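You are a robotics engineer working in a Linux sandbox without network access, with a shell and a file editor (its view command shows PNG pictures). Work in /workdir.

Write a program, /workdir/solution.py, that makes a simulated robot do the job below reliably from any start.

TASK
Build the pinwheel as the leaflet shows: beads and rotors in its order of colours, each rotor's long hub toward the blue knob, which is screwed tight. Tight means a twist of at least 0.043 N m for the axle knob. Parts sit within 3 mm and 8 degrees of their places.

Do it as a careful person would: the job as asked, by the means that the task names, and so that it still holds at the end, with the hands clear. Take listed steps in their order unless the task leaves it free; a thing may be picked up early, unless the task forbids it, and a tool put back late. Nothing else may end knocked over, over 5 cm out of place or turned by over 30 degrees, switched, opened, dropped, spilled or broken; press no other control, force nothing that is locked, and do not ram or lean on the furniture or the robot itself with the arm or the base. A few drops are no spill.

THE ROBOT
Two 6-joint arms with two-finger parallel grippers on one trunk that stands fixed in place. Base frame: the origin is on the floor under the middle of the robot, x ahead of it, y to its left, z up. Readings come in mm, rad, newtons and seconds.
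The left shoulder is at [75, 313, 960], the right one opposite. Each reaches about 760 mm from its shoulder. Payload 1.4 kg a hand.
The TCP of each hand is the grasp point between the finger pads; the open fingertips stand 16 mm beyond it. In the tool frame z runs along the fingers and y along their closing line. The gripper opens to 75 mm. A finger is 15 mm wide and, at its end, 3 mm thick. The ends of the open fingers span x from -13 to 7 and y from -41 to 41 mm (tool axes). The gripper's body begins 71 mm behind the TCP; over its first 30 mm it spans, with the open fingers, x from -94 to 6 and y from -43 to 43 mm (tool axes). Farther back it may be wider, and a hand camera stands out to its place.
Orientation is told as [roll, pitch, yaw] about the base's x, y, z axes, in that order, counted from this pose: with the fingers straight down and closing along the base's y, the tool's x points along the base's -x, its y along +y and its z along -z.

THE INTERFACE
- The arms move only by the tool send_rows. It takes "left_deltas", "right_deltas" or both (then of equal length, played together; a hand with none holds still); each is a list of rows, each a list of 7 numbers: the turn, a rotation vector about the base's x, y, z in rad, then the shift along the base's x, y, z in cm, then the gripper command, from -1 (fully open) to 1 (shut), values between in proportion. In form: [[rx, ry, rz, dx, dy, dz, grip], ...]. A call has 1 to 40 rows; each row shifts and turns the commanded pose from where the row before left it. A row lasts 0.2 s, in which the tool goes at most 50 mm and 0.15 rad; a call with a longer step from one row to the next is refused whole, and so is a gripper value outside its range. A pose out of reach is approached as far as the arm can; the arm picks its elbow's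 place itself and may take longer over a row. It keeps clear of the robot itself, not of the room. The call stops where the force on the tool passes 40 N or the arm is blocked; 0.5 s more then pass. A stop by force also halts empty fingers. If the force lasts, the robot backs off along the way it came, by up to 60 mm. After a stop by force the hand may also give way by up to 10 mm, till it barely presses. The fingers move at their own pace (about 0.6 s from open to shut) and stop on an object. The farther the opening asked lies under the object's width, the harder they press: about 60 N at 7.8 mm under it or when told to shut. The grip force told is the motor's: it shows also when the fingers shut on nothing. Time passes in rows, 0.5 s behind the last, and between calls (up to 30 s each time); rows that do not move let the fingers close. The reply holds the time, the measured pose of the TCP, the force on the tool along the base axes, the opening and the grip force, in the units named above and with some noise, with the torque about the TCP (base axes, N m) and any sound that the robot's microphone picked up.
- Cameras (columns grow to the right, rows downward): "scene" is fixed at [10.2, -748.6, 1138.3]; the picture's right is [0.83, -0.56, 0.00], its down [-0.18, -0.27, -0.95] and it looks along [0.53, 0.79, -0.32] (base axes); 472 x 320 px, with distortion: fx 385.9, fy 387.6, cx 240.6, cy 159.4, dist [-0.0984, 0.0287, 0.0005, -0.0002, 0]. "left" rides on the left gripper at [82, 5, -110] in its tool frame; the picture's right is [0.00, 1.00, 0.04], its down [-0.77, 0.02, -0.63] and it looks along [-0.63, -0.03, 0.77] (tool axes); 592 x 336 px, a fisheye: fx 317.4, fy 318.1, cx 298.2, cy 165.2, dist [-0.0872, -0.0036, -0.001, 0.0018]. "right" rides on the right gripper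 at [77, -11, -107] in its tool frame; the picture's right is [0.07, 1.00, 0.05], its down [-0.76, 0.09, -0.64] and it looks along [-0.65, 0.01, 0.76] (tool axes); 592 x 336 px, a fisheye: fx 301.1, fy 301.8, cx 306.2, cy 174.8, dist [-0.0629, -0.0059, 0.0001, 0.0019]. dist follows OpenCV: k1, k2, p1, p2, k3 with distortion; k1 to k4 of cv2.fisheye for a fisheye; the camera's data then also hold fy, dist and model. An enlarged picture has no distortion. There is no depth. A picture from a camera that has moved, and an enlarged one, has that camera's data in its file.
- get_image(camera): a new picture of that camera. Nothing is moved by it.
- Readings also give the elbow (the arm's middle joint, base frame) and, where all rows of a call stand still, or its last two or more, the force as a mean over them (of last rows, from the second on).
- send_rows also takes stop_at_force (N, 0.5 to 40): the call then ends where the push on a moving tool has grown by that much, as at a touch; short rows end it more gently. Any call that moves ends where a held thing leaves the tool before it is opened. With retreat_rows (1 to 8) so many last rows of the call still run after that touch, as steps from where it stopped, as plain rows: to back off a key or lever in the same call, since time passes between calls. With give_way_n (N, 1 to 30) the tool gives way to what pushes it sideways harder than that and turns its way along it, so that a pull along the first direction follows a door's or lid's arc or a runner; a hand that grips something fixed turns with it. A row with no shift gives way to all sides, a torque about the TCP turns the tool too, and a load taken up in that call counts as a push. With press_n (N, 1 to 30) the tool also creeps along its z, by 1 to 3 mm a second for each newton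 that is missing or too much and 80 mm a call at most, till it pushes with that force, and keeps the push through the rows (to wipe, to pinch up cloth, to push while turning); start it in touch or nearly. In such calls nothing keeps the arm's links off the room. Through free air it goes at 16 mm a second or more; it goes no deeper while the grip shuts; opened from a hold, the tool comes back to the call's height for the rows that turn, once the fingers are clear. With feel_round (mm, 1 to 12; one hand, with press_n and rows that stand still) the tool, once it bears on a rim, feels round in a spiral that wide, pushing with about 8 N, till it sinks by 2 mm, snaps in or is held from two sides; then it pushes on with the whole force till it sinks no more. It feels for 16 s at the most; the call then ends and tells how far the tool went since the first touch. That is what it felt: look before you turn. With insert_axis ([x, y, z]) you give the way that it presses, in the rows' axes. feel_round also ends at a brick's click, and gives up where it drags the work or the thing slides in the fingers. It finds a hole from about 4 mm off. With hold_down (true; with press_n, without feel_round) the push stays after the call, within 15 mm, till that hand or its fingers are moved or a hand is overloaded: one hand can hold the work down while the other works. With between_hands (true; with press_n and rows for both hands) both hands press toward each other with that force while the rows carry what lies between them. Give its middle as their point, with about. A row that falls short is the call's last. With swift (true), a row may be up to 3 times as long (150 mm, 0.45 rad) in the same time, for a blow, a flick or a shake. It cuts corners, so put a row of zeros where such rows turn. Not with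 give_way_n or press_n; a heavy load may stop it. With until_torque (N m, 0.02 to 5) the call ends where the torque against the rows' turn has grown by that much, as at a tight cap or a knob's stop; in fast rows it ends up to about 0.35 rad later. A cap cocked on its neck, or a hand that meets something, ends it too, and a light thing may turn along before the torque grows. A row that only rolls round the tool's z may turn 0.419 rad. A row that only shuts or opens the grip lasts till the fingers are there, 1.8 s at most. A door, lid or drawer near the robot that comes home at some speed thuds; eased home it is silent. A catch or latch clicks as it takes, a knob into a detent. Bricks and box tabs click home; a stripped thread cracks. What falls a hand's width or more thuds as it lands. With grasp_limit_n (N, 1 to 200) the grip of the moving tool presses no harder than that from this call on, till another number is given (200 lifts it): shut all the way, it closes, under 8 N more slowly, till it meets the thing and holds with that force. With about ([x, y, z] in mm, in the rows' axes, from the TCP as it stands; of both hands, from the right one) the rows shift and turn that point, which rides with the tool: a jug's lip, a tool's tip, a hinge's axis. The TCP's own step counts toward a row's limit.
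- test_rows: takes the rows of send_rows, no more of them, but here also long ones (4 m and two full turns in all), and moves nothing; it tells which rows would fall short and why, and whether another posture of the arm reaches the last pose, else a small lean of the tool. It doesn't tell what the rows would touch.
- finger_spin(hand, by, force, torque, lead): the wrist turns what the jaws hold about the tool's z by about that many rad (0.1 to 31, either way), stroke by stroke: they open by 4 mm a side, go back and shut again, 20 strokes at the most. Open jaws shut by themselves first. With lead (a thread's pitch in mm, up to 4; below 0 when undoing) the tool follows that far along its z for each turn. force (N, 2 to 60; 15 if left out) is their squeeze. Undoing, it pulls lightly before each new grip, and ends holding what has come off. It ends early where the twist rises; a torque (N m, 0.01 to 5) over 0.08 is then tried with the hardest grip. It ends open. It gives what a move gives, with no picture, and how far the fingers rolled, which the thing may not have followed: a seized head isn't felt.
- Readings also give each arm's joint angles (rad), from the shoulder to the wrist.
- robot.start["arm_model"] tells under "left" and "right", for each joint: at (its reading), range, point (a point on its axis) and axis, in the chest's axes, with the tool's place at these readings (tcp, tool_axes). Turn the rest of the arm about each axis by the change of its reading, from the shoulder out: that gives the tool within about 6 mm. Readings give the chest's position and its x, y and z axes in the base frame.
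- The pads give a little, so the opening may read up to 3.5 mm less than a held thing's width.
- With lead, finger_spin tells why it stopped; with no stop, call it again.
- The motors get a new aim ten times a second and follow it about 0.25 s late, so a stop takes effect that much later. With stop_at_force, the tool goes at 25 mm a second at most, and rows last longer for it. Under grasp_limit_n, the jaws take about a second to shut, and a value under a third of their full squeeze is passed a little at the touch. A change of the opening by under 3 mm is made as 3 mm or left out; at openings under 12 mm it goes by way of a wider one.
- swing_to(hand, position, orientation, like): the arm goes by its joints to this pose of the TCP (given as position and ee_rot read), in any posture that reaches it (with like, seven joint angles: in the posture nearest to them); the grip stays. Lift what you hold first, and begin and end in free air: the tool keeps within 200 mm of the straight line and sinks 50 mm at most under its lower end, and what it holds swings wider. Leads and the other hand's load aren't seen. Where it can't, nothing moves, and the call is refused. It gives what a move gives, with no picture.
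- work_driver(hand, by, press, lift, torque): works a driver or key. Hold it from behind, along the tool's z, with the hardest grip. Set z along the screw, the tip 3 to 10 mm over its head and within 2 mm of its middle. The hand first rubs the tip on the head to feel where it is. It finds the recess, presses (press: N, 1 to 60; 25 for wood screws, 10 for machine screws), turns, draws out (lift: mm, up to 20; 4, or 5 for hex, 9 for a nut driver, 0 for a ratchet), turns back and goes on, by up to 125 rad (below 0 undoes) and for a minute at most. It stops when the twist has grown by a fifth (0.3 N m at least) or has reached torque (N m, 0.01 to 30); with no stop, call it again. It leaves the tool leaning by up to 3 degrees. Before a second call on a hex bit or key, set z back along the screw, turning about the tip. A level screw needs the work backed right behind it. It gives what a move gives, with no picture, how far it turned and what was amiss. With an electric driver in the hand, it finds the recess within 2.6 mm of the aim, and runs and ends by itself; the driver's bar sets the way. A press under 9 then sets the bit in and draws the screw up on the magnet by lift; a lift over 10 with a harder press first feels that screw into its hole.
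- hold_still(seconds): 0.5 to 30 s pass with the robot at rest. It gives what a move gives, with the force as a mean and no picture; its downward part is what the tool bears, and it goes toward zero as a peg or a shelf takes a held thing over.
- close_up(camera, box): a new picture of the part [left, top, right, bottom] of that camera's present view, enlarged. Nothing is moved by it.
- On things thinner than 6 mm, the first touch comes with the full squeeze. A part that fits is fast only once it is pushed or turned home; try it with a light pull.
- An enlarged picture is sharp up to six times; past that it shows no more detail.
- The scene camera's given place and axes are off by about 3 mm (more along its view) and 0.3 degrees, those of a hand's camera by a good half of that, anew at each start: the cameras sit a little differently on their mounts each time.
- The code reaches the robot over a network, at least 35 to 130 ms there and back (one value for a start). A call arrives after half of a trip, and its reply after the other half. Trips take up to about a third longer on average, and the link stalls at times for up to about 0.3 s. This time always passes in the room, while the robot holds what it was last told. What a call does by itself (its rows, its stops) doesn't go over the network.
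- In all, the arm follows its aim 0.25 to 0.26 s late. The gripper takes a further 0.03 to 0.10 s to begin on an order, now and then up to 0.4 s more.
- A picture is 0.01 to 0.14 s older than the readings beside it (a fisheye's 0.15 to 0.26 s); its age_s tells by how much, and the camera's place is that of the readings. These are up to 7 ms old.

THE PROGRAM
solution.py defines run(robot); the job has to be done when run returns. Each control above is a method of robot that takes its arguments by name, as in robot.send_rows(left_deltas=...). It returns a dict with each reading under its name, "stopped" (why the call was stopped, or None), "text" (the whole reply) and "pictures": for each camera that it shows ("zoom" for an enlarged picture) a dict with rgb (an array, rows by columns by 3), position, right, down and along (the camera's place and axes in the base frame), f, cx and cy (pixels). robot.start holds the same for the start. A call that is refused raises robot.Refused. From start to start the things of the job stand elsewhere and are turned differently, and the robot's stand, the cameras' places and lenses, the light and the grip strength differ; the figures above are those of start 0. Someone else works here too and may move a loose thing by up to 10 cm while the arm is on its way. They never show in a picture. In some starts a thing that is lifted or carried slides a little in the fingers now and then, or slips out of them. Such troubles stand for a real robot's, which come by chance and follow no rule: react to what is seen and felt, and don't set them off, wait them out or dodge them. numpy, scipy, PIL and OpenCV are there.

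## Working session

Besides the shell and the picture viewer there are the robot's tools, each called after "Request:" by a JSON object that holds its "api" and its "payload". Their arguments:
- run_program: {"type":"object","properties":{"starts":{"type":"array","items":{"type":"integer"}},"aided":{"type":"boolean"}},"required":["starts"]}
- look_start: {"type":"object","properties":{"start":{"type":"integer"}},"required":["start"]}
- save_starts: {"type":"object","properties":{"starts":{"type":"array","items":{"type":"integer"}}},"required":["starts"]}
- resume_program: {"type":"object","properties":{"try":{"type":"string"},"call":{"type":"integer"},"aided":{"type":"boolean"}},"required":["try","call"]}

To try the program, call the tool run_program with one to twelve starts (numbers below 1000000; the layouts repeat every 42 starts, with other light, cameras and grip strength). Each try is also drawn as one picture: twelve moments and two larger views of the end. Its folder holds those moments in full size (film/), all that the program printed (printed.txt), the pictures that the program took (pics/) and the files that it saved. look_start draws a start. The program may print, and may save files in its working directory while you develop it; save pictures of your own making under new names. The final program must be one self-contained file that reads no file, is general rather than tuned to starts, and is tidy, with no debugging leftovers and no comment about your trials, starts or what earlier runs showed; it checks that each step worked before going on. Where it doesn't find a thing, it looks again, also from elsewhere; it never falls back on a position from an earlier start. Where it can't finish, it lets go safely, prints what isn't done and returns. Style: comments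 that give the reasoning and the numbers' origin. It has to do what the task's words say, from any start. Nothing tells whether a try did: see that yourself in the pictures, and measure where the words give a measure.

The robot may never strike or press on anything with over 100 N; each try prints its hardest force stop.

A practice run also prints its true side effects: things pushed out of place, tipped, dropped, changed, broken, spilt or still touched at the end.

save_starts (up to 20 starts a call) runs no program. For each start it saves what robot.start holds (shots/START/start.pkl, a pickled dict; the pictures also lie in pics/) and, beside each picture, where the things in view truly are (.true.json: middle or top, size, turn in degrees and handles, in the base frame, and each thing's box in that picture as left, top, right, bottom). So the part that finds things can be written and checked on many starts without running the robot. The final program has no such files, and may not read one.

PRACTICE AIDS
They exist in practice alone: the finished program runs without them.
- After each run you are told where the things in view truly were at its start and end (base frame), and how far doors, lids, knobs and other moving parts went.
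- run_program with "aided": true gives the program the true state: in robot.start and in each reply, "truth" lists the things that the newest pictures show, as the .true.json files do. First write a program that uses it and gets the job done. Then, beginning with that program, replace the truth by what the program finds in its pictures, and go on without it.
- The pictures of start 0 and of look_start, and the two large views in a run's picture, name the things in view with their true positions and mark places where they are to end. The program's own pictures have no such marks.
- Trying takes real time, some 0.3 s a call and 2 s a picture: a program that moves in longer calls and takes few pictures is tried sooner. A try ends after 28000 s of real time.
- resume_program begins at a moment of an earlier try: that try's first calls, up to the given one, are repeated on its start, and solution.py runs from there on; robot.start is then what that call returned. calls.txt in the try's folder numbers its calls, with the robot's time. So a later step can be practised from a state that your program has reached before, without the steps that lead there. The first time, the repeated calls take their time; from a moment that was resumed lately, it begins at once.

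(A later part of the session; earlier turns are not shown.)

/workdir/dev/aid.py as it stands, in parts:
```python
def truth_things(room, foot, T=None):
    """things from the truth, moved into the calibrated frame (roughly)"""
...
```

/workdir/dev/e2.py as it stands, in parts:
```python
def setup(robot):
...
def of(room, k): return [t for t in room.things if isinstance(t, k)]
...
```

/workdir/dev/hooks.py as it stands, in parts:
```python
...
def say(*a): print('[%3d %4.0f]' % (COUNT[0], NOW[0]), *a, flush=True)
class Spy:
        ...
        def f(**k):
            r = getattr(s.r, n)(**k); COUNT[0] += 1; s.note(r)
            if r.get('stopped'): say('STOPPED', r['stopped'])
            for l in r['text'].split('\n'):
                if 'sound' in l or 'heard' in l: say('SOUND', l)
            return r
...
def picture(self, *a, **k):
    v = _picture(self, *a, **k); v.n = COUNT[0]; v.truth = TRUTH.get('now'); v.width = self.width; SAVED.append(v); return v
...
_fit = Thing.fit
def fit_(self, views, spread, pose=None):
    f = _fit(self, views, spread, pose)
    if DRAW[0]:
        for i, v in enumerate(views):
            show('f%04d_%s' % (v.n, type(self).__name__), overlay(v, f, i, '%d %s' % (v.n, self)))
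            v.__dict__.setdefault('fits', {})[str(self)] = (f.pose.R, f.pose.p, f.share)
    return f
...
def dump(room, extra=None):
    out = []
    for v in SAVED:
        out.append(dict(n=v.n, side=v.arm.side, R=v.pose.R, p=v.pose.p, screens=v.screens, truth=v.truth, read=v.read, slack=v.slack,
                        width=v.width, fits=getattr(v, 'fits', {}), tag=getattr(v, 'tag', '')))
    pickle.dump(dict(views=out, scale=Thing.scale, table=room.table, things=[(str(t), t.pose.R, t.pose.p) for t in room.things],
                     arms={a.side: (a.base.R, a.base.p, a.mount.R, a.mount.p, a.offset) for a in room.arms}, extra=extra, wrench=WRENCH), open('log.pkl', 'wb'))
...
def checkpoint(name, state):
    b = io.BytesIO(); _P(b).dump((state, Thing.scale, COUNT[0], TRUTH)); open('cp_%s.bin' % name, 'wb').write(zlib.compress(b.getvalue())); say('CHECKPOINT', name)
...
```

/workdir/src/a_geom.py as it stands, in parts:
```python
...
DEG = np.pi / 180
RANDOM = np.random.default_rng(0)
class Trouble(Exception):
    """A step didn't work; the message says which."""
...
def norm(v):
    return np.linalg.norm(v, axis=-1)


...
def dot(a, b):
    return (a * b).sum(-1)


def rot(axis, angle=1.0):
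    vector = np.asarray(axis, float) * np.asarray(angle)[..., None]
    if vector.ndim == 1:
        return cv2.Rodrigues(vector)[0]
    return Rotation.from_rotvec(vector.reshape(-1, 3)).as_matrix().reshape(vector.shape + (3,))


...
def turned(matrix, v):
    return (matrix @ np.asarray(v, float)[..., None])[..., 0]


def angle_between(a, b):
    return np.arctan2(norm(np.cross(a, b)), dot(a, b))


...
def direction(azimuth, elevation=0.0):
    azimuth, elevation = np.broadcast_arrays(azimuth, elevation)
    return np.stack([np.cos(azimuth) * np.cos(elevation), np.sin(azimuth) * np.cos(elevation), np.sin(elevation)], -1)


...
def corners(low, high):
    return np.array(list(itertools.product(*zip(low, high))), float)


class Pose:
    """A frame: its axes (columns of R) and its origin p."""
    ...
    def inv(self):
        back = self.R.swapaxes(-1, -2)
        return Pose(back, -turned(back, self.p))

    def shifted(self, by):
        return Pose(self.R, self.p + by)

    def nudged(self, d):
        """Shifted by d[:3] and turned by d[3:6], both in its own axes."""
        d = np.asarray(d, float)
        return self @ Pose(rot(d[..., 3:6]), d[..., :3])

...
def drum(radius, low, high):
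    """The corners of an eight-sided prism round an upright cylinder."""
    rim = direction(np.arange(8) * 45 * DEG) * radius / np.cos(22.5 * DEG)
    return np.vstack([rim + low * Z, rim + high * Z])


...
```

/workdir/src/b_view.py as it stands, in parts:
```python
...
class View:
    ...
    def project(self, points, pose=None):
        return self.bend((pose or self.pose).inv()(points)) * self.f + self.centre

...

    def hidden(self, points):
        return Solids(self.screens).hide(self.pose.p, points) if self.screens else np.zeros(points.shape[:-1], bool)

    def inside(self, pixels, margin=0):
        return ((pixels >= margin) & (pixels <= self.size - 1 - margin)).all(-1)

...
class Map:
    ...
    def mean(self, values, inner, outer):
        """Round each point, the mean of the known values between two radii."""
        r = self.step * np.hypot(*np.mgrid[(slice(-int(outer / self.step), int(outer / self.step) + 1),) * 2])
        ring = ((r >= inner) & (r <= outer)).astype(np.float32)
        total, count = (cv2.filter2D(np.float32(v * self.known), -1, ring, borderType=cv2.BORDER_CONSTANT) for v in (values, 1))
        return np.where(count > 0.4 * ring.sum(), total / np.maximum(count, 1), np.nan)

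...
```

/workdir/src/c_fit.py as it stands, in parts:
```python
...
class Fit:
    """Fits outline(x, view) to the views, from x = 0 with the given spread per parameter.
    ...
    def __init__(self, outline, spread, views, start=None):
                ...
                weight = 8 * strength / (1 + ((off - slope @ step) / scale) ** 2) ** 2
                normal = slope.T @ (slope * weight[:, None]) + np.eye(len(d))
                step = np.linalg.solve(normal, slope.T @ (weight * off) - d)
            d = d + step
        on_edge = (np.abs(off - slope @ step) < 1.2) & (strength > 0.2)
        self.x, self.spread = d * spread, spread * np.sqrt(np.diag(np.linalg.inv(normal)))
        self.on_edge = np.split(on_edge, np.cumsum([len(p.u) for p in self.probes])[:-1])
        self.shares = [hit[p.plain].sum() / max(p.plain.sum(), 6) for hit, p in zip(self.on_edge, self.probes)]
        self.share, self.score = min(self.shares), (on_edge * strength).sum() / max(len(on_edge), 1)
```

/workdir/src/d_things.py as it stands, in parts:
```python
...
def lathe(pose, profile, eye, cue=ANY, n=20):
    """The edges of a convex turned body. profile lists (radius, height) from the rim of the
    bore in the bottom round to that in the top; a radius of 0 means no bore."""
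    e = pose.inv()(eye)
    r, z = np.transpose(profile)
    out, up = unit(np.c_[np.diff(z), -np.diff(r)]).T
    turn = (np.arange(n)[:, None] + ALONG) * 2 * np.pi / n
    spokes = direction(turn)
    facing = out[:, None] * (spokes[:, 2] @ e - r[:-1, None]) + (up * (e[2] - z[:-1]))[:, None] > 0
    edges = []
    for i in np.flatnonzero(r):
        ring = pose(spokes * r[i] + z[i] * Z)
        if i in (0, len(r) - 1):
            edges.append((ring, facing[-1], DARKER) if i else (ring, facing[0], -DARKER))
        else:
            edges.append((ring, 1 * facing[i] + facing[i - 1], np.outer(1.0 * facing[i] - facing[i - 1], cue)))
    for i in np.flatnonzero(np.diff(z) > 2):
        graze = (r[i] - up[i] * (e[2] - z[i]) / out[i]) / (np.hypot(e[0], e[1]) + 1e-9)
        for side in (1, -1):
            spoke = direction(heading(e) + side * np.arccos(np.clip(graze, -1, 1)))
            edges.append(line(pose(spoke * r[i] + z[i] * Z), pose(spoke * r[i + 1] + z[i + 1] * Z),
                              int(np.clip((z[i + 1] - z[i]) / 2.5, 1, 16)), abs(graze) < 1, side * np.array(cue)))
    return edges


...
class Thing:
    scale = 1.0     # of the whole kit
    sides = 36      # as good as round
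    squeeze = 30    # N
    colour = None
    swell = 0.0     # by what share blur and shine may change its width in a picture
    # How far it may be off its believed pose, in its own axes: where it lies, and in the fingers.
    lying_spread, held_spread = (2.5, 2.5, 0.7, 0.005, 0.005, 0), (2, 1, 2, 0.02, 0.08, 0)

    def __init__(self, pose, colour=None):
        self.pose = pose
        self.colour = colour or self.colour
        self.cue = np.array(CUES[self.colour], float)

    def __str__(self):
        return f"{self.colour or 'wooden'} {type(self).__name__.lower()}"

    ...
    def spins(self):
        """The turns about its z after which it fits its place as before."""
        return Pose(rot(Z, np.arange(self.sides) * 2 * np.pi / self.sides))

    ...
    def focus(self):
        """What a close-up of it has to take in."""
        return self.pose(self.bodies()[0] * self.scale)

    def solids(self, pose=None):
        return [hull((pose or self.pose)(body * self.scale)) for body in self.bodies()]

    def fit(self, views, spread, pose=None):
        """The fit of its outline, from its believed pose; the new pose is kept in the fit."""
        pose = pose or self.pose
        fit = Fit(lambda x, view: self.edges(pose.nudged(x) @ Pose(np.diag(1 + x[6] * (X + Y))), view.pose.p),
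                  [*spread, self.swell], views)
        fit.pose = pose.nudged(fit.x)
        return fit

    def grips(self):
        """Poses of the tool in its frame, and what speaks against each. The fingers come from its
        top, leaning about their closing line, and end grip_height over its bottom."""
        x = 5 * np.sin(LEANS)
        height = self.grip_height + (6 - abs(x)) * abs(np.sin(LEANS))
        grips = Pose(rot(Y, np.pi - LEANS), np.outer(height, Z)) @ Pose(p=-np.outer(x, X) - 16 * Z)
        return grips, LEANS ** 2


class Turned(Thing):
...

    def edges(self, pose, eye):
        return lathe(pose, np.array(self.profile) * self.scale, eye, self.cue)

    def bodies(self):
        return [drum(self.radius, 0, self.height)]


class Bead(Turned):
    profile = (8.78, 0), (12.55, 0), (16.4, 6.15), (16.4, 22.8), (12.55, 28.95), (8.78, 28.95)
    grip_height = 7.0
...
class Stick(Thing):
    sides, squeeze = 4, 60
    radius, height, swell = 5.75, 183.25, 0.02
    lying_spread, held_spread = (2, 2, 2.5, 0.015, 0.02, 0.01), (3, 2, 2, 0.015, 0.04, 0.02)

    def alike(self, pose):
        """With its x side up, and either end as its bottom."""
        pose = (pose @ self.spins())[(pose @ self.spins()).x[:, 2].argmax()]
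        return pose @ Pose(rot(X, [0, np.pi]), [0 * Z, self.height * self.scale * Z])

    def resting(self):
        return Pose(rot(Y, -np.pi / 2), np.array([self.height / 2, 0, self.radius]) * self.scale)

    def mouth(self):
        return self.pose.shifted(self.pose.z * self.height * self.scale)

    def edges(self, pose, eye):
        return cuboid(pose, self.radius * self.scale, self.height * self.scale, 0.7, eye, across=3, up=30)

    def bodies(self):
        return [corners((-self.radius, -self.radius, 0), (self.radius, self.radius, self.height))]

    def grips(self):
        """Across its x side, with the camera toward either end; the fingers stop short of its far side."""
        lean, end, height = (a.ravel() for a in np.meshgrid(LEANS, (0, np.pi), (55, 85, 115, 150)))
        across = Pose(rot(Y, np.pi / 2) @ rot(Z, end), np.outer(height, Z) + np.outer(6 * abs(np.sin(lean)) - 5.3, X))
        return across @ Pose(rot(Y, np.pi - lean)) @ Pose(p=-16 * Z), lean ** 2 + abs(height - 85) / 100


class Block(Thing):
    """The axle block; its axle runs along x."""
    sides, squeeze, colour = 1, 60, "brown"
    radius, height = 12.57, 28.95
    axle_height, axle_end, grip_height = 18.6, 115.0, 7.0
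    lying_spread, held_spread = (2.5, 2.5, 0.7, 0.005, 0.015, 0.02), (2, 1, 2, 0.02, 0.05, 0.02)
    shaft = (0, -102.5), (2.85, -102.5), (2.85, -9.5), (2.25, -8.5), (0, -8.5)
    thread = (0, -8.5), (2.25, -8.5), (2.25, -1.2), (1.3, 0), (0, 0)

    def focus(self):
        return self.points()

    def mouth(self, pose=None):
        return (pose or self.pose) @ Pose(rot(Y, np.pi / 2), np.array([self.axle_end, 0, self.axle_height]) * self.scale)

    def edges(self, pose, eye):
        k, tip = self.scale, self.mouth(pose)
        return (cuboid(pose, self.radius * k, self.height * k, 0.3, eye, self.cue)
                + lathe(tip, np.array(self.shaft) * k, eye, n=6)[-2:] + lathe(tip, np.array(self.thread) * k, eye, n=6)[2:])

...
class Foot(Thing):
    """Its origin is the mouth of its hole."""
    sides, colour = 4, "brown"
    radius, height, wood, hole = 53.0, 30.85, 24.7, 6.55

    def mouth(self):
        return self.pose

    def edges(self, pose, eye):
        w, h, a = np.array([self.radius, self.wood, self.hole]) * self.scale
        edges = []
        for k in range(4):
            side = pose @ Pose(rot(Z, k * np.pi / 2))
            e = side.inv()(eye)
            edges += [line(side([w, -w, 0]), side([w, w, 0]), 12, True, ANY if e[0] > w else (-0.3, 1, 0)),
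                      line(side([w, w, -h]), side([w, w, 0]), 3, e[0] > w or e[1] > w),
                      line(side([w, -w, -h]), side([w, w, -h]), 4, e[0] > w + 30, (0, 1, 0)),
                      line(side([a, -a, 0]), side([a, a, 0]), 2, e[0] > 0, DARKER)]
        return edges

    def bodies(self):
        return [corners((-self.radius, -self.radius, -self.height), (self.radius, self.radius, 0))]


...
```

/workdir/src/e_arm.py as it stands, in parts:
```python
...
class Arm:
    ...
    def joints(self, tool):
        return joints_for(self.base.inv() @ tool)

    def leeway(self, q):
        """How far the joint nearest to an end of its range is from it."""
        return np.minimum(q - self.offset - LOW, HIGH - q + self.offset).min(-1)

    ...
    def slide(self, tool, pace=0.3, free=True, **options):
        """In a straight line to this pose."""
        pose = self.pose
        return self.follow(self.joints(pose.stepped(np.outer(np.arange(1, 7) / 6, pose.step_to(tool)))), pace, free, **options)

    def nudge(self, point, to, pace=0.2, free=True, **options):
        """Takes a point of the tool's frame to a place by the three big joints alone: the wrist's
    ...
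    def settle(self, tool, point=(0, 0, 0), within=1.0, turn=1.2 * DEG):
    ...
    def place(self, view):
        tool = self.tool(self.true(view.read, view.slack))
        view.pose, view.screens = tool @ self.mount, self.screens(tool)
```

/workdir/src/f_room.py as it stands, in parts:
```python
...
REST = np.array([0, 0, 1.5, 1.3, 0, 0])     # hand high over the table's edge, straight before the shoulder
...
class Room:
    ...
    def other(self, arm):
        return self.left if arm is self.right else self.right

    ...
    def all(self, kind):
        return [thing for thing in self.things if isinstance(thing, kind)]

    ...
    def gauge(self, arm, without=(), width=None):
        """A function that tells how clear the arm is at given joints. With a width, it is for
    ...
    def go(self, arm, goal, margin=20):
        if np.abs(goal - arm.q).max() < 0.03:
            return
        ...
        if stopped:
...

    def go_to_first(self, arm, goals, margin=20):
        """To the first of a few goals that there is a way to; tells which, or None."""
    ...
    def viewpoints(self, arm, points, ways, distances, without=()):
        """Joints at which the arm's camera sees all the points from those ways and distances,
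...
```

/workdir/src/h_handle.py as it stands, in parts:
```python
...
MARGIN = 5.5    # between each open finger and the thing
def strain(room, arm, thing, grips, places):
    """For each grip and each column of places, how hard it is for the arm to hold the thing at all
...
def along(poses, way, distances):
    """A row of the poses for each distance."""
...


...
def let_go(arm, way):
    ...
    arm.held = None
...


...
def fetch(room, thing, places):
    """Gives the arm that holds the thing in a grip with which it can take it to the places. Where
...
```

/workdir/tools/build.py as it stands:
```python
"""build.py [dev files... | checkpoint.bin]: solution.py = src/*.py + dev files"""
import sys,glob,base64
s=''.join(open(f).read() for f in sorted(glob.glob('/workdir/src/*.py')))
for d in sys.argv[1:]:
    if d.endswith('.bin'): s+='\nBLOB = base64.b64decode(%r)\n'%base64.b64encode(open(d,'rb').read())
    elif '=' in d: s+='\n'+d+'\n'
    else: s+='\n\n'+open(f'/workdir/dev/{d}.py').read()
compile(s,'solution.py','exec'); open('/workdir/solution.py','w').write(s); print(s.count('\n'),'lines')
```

View /workdir/v/a.png

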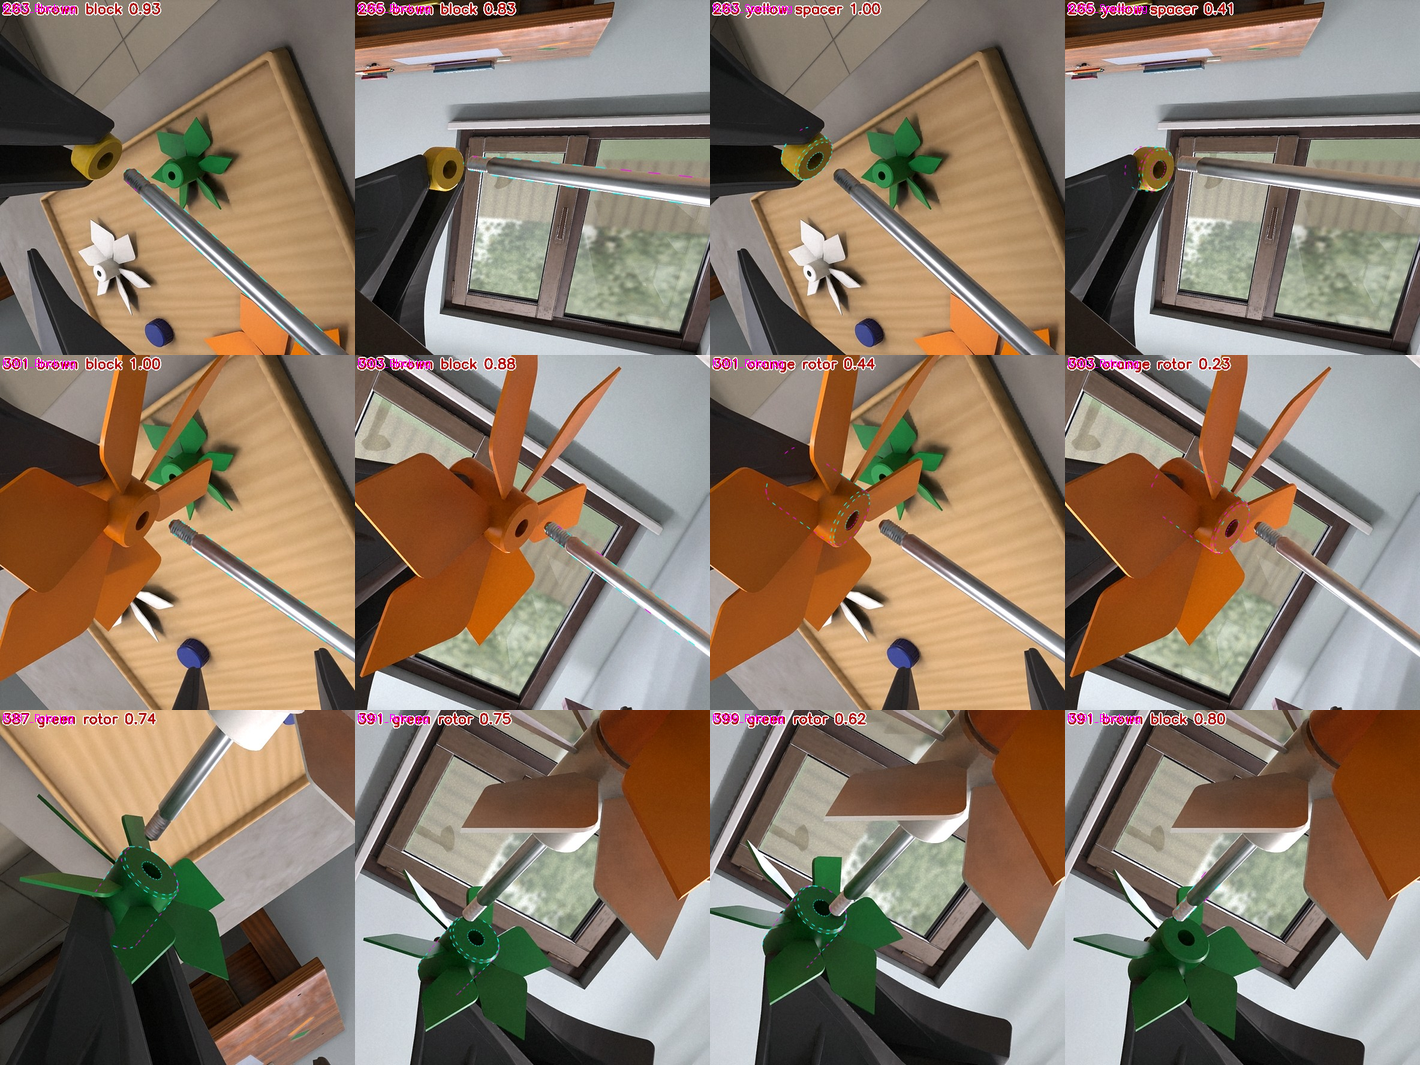

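```bash
cd /workdir && python3 - <<'E'
s=open('/workdir/src/d_things.py').read()
a=s.index("    def fit(self, views"); b=s.index("    def grips",a)
s=s[:a]+'''    def fit(self, views, spread, wobble=0.0):
        """The fit of its outline, from its believed pose. Each view may be off sideways by wobble.
        The new pose, and how far the outline lies off it in each view, are kept in the fit."""
        def shift(x, view):
            return view.pose.R[:, :2] @ x[7 + 2 * views.index(view):][:2]

        def outline(x, view):
            return self.edges(self.pose.nudged(x).shifted(shift(x, view)) @ Pose(np.diag(1 + x[6] * (X + Y))), view.pose.p)

        fit = Fit(outline, [*spread, self.swell] + [wobble] * 2 * len(views), views)
        fit.pose, fit.shifts = self.pose.nudged(fit.x), [shift(fit.x, view) for view in views]
        return fit

'''+s[b:]
s=s.replace('''    # How far it may be off its believed pose, in its own axes: where it lies, and in the fingers.
    lying_spread, held_spread = (2.5, 2.5, 0.7, 0.005, 0.005, 0), (2, 1, 2, 0.02, 0.08, 0)
''','''    # How far it may be off its believed pose, in its own axes: where it lies, and in the fingers.
    lying_spread, held_spread = (2.5, 2.5, 0.7, 0.005, 0.005, 0), (3, 3, 3, 0.03, 0.03, 0)
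''')
s=s.replace("(2, 2, 2.5, 0.015, 0.02, 0.01), (3, 2, 2, 0.015, 0.04, 0.02)","(2, 2, 2.5, 0.015, 0.02, 0.01), (3, 3, 3, 0.03, 0.03, 0.02)\n    standing_spread, sights = (1, 1, 0.7, 0.012, 0.012, 0.015), (-0.1, 0.6)")
s=s.replace("(2.5, 2.5, 0.7, 0.005, 0.015, 0.02), (2, 1, 2, 0.02, 0.05, 0.02)","(2.5, 2.5, 0.7, 0.005, 0.015, 0.02), (3, 3, 3, 0.03, 0.03, 0.02)\n    standing_spread, sights = (2.5, 2, 0.7, 0.01, 0.015, 0.015), (-0.75, -0.35)")
s=s.replace('''    radius, height, wood, hole = 53.0, 30.85, 24.7, 6.55
''','''    radius, height, wood, hole = 53.0, 30.85, 24.7, 6.55
    standing_spread, sights = (2, 2, 0.3, 0.002, 0.002, 0.02), (0.25, 0.8)
''')
s=s.replace('''    def bodies(self):
        return [drum(self.radius, 0, self.height), drum(self.span, 0, 13)]''','''    def edges(self, pose, eye):
        """The near end of the hub. Blades of the same colour lie behind it and hide the rest."""
        k = self.scale
        if dot(eye - pose.p, pose.z) > 0:
            pose = pose @ Pose(rot(X, np.pi), self.height * k * Z)
        return lathe(pose, np.array(self.profile) * k, eye)[:3]

    def bodies(self):
        return [drum(self.radius, 0, self.height), drum(self.span, 0, 13)]''')
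s=s.replace('''                + lathe(tip, np.array(self.shaft) * k, eye, n=6)[-2:] + lathe(tip, np.array(self.thread) * k, eye, n=6)[2:])''','''                + lathe(tip, np.array(self.shaft) * k, eye, n=6)[-2:] + lathe(tip, np.array(self.thread) * k, eye, n=10)[2:])''')
s=s.replace("int(np.clip((z[i + 1] - z[i]) / 2.5, 1, 16))","int(2.2 * np.sqrt(z[i + 1] - z[i]))")
open('/workdir/src/d_things.py','w').write(s)
s=open('/workdir/src/c_fit.py').read()
s=s.replace('''        self.share, self.score = min(self.shares), (on_edge * strength).sum() / max(len(on_edge), 1)
''','''        plain = np.concatenate([p.plain for p in self.probes])
        self.share, self.score = on_edge[plain].sum() / max(plain.sum(), 6), (on_edge * strength).sum() / max(len(on_edge), 1)
''')
open('/workdir/src/c_fit.py','w').write(s)
s=open('/workdir/dev/hooks.py').read()
s=s.replace("def fit_(self, views, spread, pose=None):\n    f = _fit(self, views, spread, pose)","def fit_(self, views, *a, **k):\n    f = _fit(self, views, *a, **k)\n    if VERB[0]: say('    fit', self, [v.n for v in views], f.x[:3], f.x[3:6] / DEG, (np.array(f.shares) * 100).round().astype(int))")
open('/workdir/dev/hooks.py','w').write(s)
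E
cat > src/i_join.py <<'E'


# ---------------------------------------------------------------- joining two parts
# The arm alone gets a part to within 2 to 5 mm of its place. So the other hand's camera looks
# at the part and its host from two sides, and the part's grasp is corrected by what it sees.

class Joint:
    def __init__(self, room, arm, host, spin):
        self.room, self.arm, self.eye = room, arm, room.other(arm)
        self.thing, self.host, self.spin = arm.held, host, spin
        self.squint = np.zeros(3)   # how far the watching camera is off, where it stands now

    goal = property(lambda self: self.host.mouth() @ self.spin)
    depth = property(lambda self: -self.goal.inv()(self.thing.pose.p)[2])

    def tool(self, depth):
        return self.goal.shifted(-np.multiply.outer(depth, self.goal.z)) @ self.arm.grasp.inv()

    def pictures(self):
        """Close-ups of the mouth and of the whole host."""
        frames = self.goal(drum(18, -35, 35)), self.host.focus()
        return [self.room.picture(self.eye, frame, [self.thing, self.host]) for frame in frames]

    def read(self, views, host_spread, wobble):
        """The fits of host and thing, or None if either is in doubt."""
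        host = self.host.fit([view.amended(self.thing) for view in views], host_spread, wobble)
        close = [view.amended(self.host, -shift) for view, shift in zip(views, host.shifts)][::2]
        thing = self.thing.fit(close, self.thing.held_spread, wobble / 3)
        if host.share > 0.6 and min(thing.shares) > 0.55:
            return host, thing

    def measure(self):
        n, room, eye = 6000, self.room, self.eye
        ways = turned(self.goal.R, direction(RANDOM.uniform(-np.pi, np.pi, n), np.arcsin(RANDOM.uniform(*self.host.sights, n))))
        far = 150 + 320 * RANDOM.uniform(size=n) ** 2
        q, i = room.viewpoints(eye, self.goal(corners((-6, -6, 0.5), (6, 6, 10))), ways, far, [self.thing, self.host])
        clear = room.gauge(eye)(q) > 25
        q, ways, far = q[clear], ways[i][clear], far[i][clear]
        # Best are near views that take in all of the host, with the table as a plain background.
        cameras = eye.tool(q) @ eye.mount
        seen = eye.lens.inside(eye.lens.project(self.host.focus(), cameras)).mean(1)
        cost = far / 200 - 2 * seen - np.minimum(ways[:, 2], 0.3)
        visits = []
        for _ in range(5):
            partners = [way for way, _ in visits] or ways
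            order = np.argsort(cost + 1 / (norm(np.cross(ways[:, None], partners)).max(1) + 0.01) + 0.3 * norm(q - eye.q))
            way = ways[order[room.go_to_first(eye, q[order])]]
            cost += 2 * (angle_between(ways, way) < 0.25)
            views = self.pictures()
            for other_way, other_views in visits:
                fits = norm(np.cross(way, other_way)) > 0.4 and self.read(views + other_views, self.host.standing_spread, 0.6)
                if fits:
                    self.host.pose, self.thing.pose, self.squint = fits[0].pose, fits[1].pose, fits[0].shifts[0]
                    self.arm.grasp = self.arm.pose.inv() @ self.thing.pose
                    return
            visits.append((way, views))
        raise Trouble(f"the {self.thing} isn't seen at the {self.host}")

    def glance(self):
        """Where the thing is against the mouth, as seen from where the camera stands."""
        views = [view.amended(None, -self.squint) for view in self.pictures()]
        fits = self.read(views, np.multiply(self.host.standing_spread, [2, 1, 0.3, 1, 1, 1]), 0)
        if fits:
            return (self.host.mouth(fits[0].pose) @ self.spin).inv()(fits[1].pose.p)

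    def is_on(self, depth):
        at = self.glance()
        return at is not None and -at[2] > depth and norm(at[:2]) < 3

    def approach(self):
        self.room.go(self.arm, self.arm.joints(self.tool(-25)))
        self.arm.slide(self.tool(-9))
        self.arm.settle(self.tool(-9), self.arm.grasp.p, 1.5)

    def enter(self, bite):
        """The joints stick and slip by about as much as the fit has play, so it may take a few tries."""
        arm = self.arm
        for attempt in range(8):
            if attempt % 2 == 0:
                self.measure()
            arm.settle(self.tool(-2.5), arm.grasp.p, 0.6)
            arm.nudge(arm.grasp.p, self.goal(-bite * Z), free=False)
            if self.is_on(0.3 * bite):
                return
            arm.nudge(arm.grasp.p, self.goal(9 * Z), free=False)
        raise Trouble(f"the {self.thing} doesn't go onto the {self.host}")

    def reach(self, depth):
        """How much of that depth the arm can follow, with room to open the fingers."""
        depths = np.linspace(self.depth, depth, 40)
        q = self.arm.joints(self.tool(depths))
        clearance = self.room.gauge(self.arm, [self.thing], self.thing.width + 2 * MARGIN)
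        return depths[np.cumprod((clearance(q) > 0) & (self.arm.leeway(q) > 0.03))[1:].sum()]
E
python3 - <<'E'
s=open('/workdir/src/b_view.py').read()
s=s.replace('''    def hidden(self, points):''','''    def amended(self, screen, shift=0.0):
        """A copy with one more thing in the way, and its place corrected."""
        view = copy.copy(self)
        view.pose, view.screens = self.pose.shifted(shift), self.screens + (screen.solids() if screen else [])
        return view

    def hidden(self, points):''')
open('/workdir/src/b_view.py','w').write(s)
s=open('/workdir/src/a_geom.py').read(); open('/workdir/src/a_geom.py','w').write('import copy\n'+s)
s=open('/workdir/src/d_things.py').read()
s=s.replace('''    def mouth(self):
        return self.pose.shifted(self.pose.z * self.height * self.scale)''','''    def mouth(self, pose=None):
        return (pose or self.pose) @ Pose(p=self.height * self.scale * Z)''').replace('''    def mouth(self):
        return self.pose
''','''    def mouth(self, pose=None):
        return pose or self.pose
''')
open('/workdir/src/d_things.py','w').write(s)
E
cat > dev/e6.py <<'E'
def tr(*names): return [(t['name'][-5:], t['centre'], t['yaw'], t['tilt']) for t in TRUTH['now'] if any(n in t['name'] for n in names) and t['centre'][2] > 0]
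_pick = pick
def pick(*a):
    r = _pick(*a); arm = r[0]; g = arm.grasp.inv(); say('picked', arm.held, arm.side, g.p, g.z, 'w', arm.width, round(arm.held.width, 1)); return r
_gl = Joint.glance
def gl(s): r = _gl(s); say('  glance', r, 'believed', s.goal.inv()(s.thing.pose.p)); return r
Joint.glance = gl
def refresh(room, thing):
    room.go(room.left, REST); room.go(room.right, REST); room.picture(room.left); room.picture(room.right)
    T = SAVED[-1].truth + SAVED[-2].truth + [t for t in TRUTH['all'] if 'foot' in t['name']]
    c = [t for t in truth_things(room, room.all(Foot)[0], T) if type(t) is type(thing) and t.colour == thing.colour and t.pose.p[2] < room.table + 20]
    thing.pose = min(c, key=lambda t: norm(t.pose.p - thing.pose.p)).pose
def run(robot):
    room = None
    try:
        robot, room, foot = setup(robot); stick = of(room, Stick)[0]; block = of(room, Block)[0]; VERB[0] = True
        R = {r.colour: r for r in of(room, Rotor)}; S = of(room, Spacer); depth = 102.4
        for thing in (S[0], R['orange'], R['white'], R['green'], S[1], room.all(Knob)[0]):
            if thing.pose.p[2] < 900:
                mouth = block.mouth(); places = along(mouth @ thing.spins(), mouth.z, [25, -min(depth, 45)])
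                try: arm = fetch(room, thing, places)
                except Trouble: refresh(room, thing); arm = fetch(room, thing, places)
                joint = Joint(room, arm, block, thing.spins()[strain(room, arm, thing, arm.grasp.inv()[None], places).argmin()])
                joint.approach()
                if isinstance(thing, Knob):
                    joint.measure(); checkpoint('knob', joint); break
                joint.enter(10)
                d = joint.reach(depth * Thing.scale - 1); arm.slide(joint.tool(d), .2, False); say('pushed', d, joint.depth, joint.is_on(10))
                let_go(arm, (20 + d) * mouth.z); room.picture(arm); say(tr('foot', 'block'))
                checkpoint('a%d' % (depth - thing.height), room)
            depth -= thing.height
    except Exception: traceback.print_exc()
    if room: dump(room)
E
python3 tools/build.py hooks aid e2 e6 runs/023_start1/cp_a68.bin 'Arm.load=np.zeros(6)'
```

```text
1615 lines
```

Request:
{"api": "resume_program", "payload": {"try": "023_start1", "call": 320, "aided": true}}

```text
start 1: the program ran to its end; ended at 776 s after 105 calls; force stops 0; side effects: pinwheel white is still touched; picture: runs/024_start1/film.png
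truly, at the start (base frame, mm): pinwheel foot middle [411.0, -30.0, 757.0], turned -44.0 degrees; square stick middle [382.0, 133.0, 757.0], turned 93.0 degrees; axle block middle [382.0, 176.0, 762.0], turned -76.0 degrees; pinwheel rotor middle [527.0, -226.0, 760.0], turned 8.0 degrees; large bead middle [407.0, 261.0, 761.0], turned -143.0 degrees; pinwheel rotor middle [446.0, -392.0, 760.0], turned -55.0 degrees; large bead middle [283.0, 374.0, 756.0], turned 47.0 degrees; pinwheel rotor middle [361.0, -264.0, 760.0], turned -94.0 degrees; large bead middle [277.0, 292.0, 761.0], turned 120.0 degrees; axle spacer middle [209.0, 195.0, 746.0], turned 92.0 degrees; axle spacer middle [350.0, 224.0, 751.0], turned 178.0 degrees; axle knob middle [514.0, -351.0, 754.0], turned -178.0 degrees; stick parts tray middle [369.0, 200.0, 752.0], turned -76.0 degrees; rotor tray middle [486.0, -308.0, 749.0], turned -79.0 degrees; pinwheel leaflet middle [713.0, 53.0, 874.0], turned -73.0 degrees
truly, at the end (base frame, mm): pinwheel foot middle [411.0, -30.0, 757.0], turned -44.0 degrees; square stick middle [411.0, -31.0, 842.0], turned 46.0 degrees; axle block middle [374.0, -69.0, 932.0], turned -44.0 degrees; pinwheel rotor middle [379.0, -64.0, 934.0], turned -44.0 degrees; large bead middle [412.0, -30.0, 788.0], turned -113.0 degrees; pinwheel rotor middle [316.0, -133.0, 935.0], turned 138.0 degrees; large bead middle [412.0, -30.0, 818.0], turned -101.0 degrees; pinwheel rotor middle [361.0, -264.0, 760.0], turned -94.0 degrees; large bead middle [412.0, -30.0, 847.0], turned 164.0 degrees; axle spacer middle [391.0, -51.0, 935.0], turned 134.0 degrees; axle spacer middle [350.0, 224.0, 751.0], turned 178.0 degrees; axle knob middle [514.0, -351.0, 754.0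], turned -178.0 degrees; rotor tray middle [486.0, -308.0, 749.0], turned -79.0 degrees; stick parts tray middle [369.0, 200.0, 752.0], turned -76.0 degrees
 [344] [-1.1 -0.5  0.5] [-0.3  0.3  0. ] [94]
[345  673]   glance None believed [-4.1  0.5 -8.4]
[355  684]     fit brown block [354, 355] [-9.3 -0.3 -0.2] [ 0.3 -0.5 -0.1] [83 57]
[355  684]     fit white rotor [354] [-0.9 -0.4  0.2] [-0.1  0.3  0. ] [78]
[355  684]   glance [-2.   0.7 -0.4] believed [ -0.4   1.8 -10. ]
[362  696]     fit brown block [361, 362, 358, 359] [-1.2  0.1  0.3] [-0.1 -0.1  0.1] [68 90 84 82]
[362  696]     fit white rotor [361, 358] [ 0.1 -1.1  0. ] [0.1 0.1 0. ] [100  97]
[370  704]     fit brown block [369, 370] [-7.4 -1.4 -0.2] [-0.  -2.2 -0.2] [82 85]
[370  704]     fit white rotor [369] [-1.5 -0.1 -0.3] [-0.1  0.2  0. ] [100]
[370  704]   glance [-10.3   0.2   0.2] believed [-4.5  2.1 -7.4]
[378  713]     fit brown block [377, 378] [-7.6 -1.2 -0.3] [ 0.  -2.2 -0.1] [71 56]
[378  713]     fit white rotor [377] [-0.9  0.  -0.5] [0.1 0.3 0. ] [100]
[378  713]   glance [-9.8  1.   0.6] believed [-4.6  2.4 -7. ]
[385  725]     fit brown block [384, 385, 381, 382] [ 1.2  0.5 -0.3] [-0.1 -0.  -0.2] [79 66 71 81]
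[385  725]     fit white rotor [384, 381] [ 0.4 -0.5  0.6] [-0.2 -0.1  0. ] [96 97]
[394  734]     fit brown block [393, 394] [-2.7  0.1 -0.1] [ 0.1 -3.   0.3] [83 61]
[394  734]     fit white rotor [393] [-1.9  1.5 -0.6] [-0.   0.4  0. ] [94]
[394  734]   glance [-12.2   3.2  -4.9] believed [-4.4  1.  -7.6]
[404  744]     fit brown block [403, 404] [-2.4  0.3 -0.3] [-0.1 -2.6  0.3] [83 48]
[404  744]     fit white rotor [403] [-1.6  0.5 -0.3] [-0.1  0.4  0. ] [92]
[404  744]   glance None believed [-5.  -0.  -7.6]
[411  757]     fit brown block [410, 411, 407, 408] [-0.6 -0.4  0.1] [0.1 0.2 0.1] [72 78 94 60]
[411  757]     fit white rotor [410, 407] [-0.6  1.1 -0.9] [ 0.2 -0.1  0. ] [97 97]
[418  764]     fit brown block [417, 418] [-3.8 -0.3 -0.2] [-0.  -2.7 -0.1] [70 76]
[418  764]     fit white rotor [417] [-0.8 -0.7 -0.6] [-0.1  0.2  0. ] [100]
[418  764]   glance [-11.5   1.   -3.6] believed [-5.5  2.1 -7.3]
[424  772]     fit brown block [423, 424] [-6.5 -1.4 -0.1] [ 0.3 -2.  -0.3] [72 78]
[424  772]     fit white rotor [423] [-1.9 -0.2  0.2] [0.  0.2 0. ] [100]
[424  772]   glance [-9.1 -1.3 -0.1] believed [-3.3  0.9 -7.3]
Traceback (most recent call last):
  File "solution.py", line 1605, in run
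    joint.enter(10)
    ~~~~~~~~~~~^^^^
  File "solution.py", line 1392, in enter
    raise Trouble(f"the {self.thing} doesn't go onto the {self.host}")
<run_path>.Trouble: the white rotor doesn't go onto the brown block
```

```bash
cd /workdir && head -c -2400 runs/024_start1/printed.txt | grep -v press
```

```text
[322  632]     fit white rotor [322] [ 0.  -0.8  0. ] [-0.  0.  0.] [100]
[329  643] picked white rotor right [ 4.9 -0.  31.7] [-0.4  0.  -0.9] w 17.9 19.7
[338  665]     fit brown block [337, 338, 334, 335] [1.8 0.1 0.4] [0.2 2.8 0.1] [100  57  68  81]
[338  665]     fit white rotor [337, 334] [1.3 0.1 1. ] [ 0.6 -0.1  0. ] [ 97 100]
[345  673]     fit brown block [344, 345] [-7.5  0.2 -0.1] [ 0.  -1.3  0.4] [84 51]
[345  673]     fit white rotor [344] [-1.1 -0.5  0.5] [-0.3  0.3  0. ] [94]
[345  673]   glance None believed [-4.1  0.5 -8.4]
[35
```

```bash
cd /workdir && ls && wc -l src/*.py dev/*.py tools/*.py && ls runs/024_start1 | head -50
```

```text
dev
pics
runs
shots
solution.py
src
start0
tools
v
   154 src/a_geom.py
    88 src/b_view.py
   135 src/c_fit.py
   268 src/d_things.py
   245 src/e_arm.py
   149 src/f_room.py
   132 src/g_calibrate.py
   135 src/h_handle.py
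    93 src/i_join.py
    42 dev/aid.py
    12 dev/e0.py
    35 dev/e1.py
    56 dev/e2.py
    65 dev/e3.py
    16 dev/e4.py
    61 dev/e5.py
    33 dev/e6.py
    73 dev/hooks.py
     8 tools/build.py
    36 tools/cal1.py
    40 tools/cal2.py
    27 tools/cal3.py
     9 tools/cal4.py
    19 tools/cal5.py
    15 tools/cam.py
    11 tools/dbg.py
    32 tools/kin.py
    22 tools/lib.py
    15 tools/mont.py
    11 tools/plot.py
    45 tools/sel.py
     7 tools/truth.py
  2089 total
calls.txt
f0322_Rotor.jpg
f0334_Block.jpg
f0334_Rotor.jpg
f0335_Block.jpg
f0337_Block.jpg
f0337_Rotor.jpg
f0338_Block.jpg
f0344_Block.jpg
f0344_Rotor.jpg
f0345_Block.jpg
f0354_Block.jpg
f0354_Rotor.jpg
f0355_Block.jpg
f0358_Block.jpg
f0358_Rotor.jpg
f0359_Block.jpg
f0361_Block.jpg
f0361_Rotor.jpg
f0362_Block.jpg
f0369_Block.jpg
f0369_Rotor.jpg
f0370_Block.jpg
f0377_Block.jpg
f0377_Rotor.jpg
f0378_Block.jpg
f0381_Block.jpg
f0381_Rotor.jpg
f0382_Block.jpg
f0384_Block.jpg
f0384_Rotor.jpg
f0385_Block.jpg
f0393_Block.jpg
f0393_Rotor.jpg
f0394_Block.jpg
f0403_Block.jpg
f0403_Rotor.jpg
f0404_Block.jpg
f0407_Block.jpg
f0407_Rotor.jpg
f0408_Block.jpg
f0410_Block.jpg
f0410_Rotor.jpg
f0411_Block.jpg
f0417_Block.jpg
f0417_Rotor.jpg
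f0418_Block.jpg
f0423_Block.jpg
f0423_Rotor.jpg
f0424_Block.jpg
```

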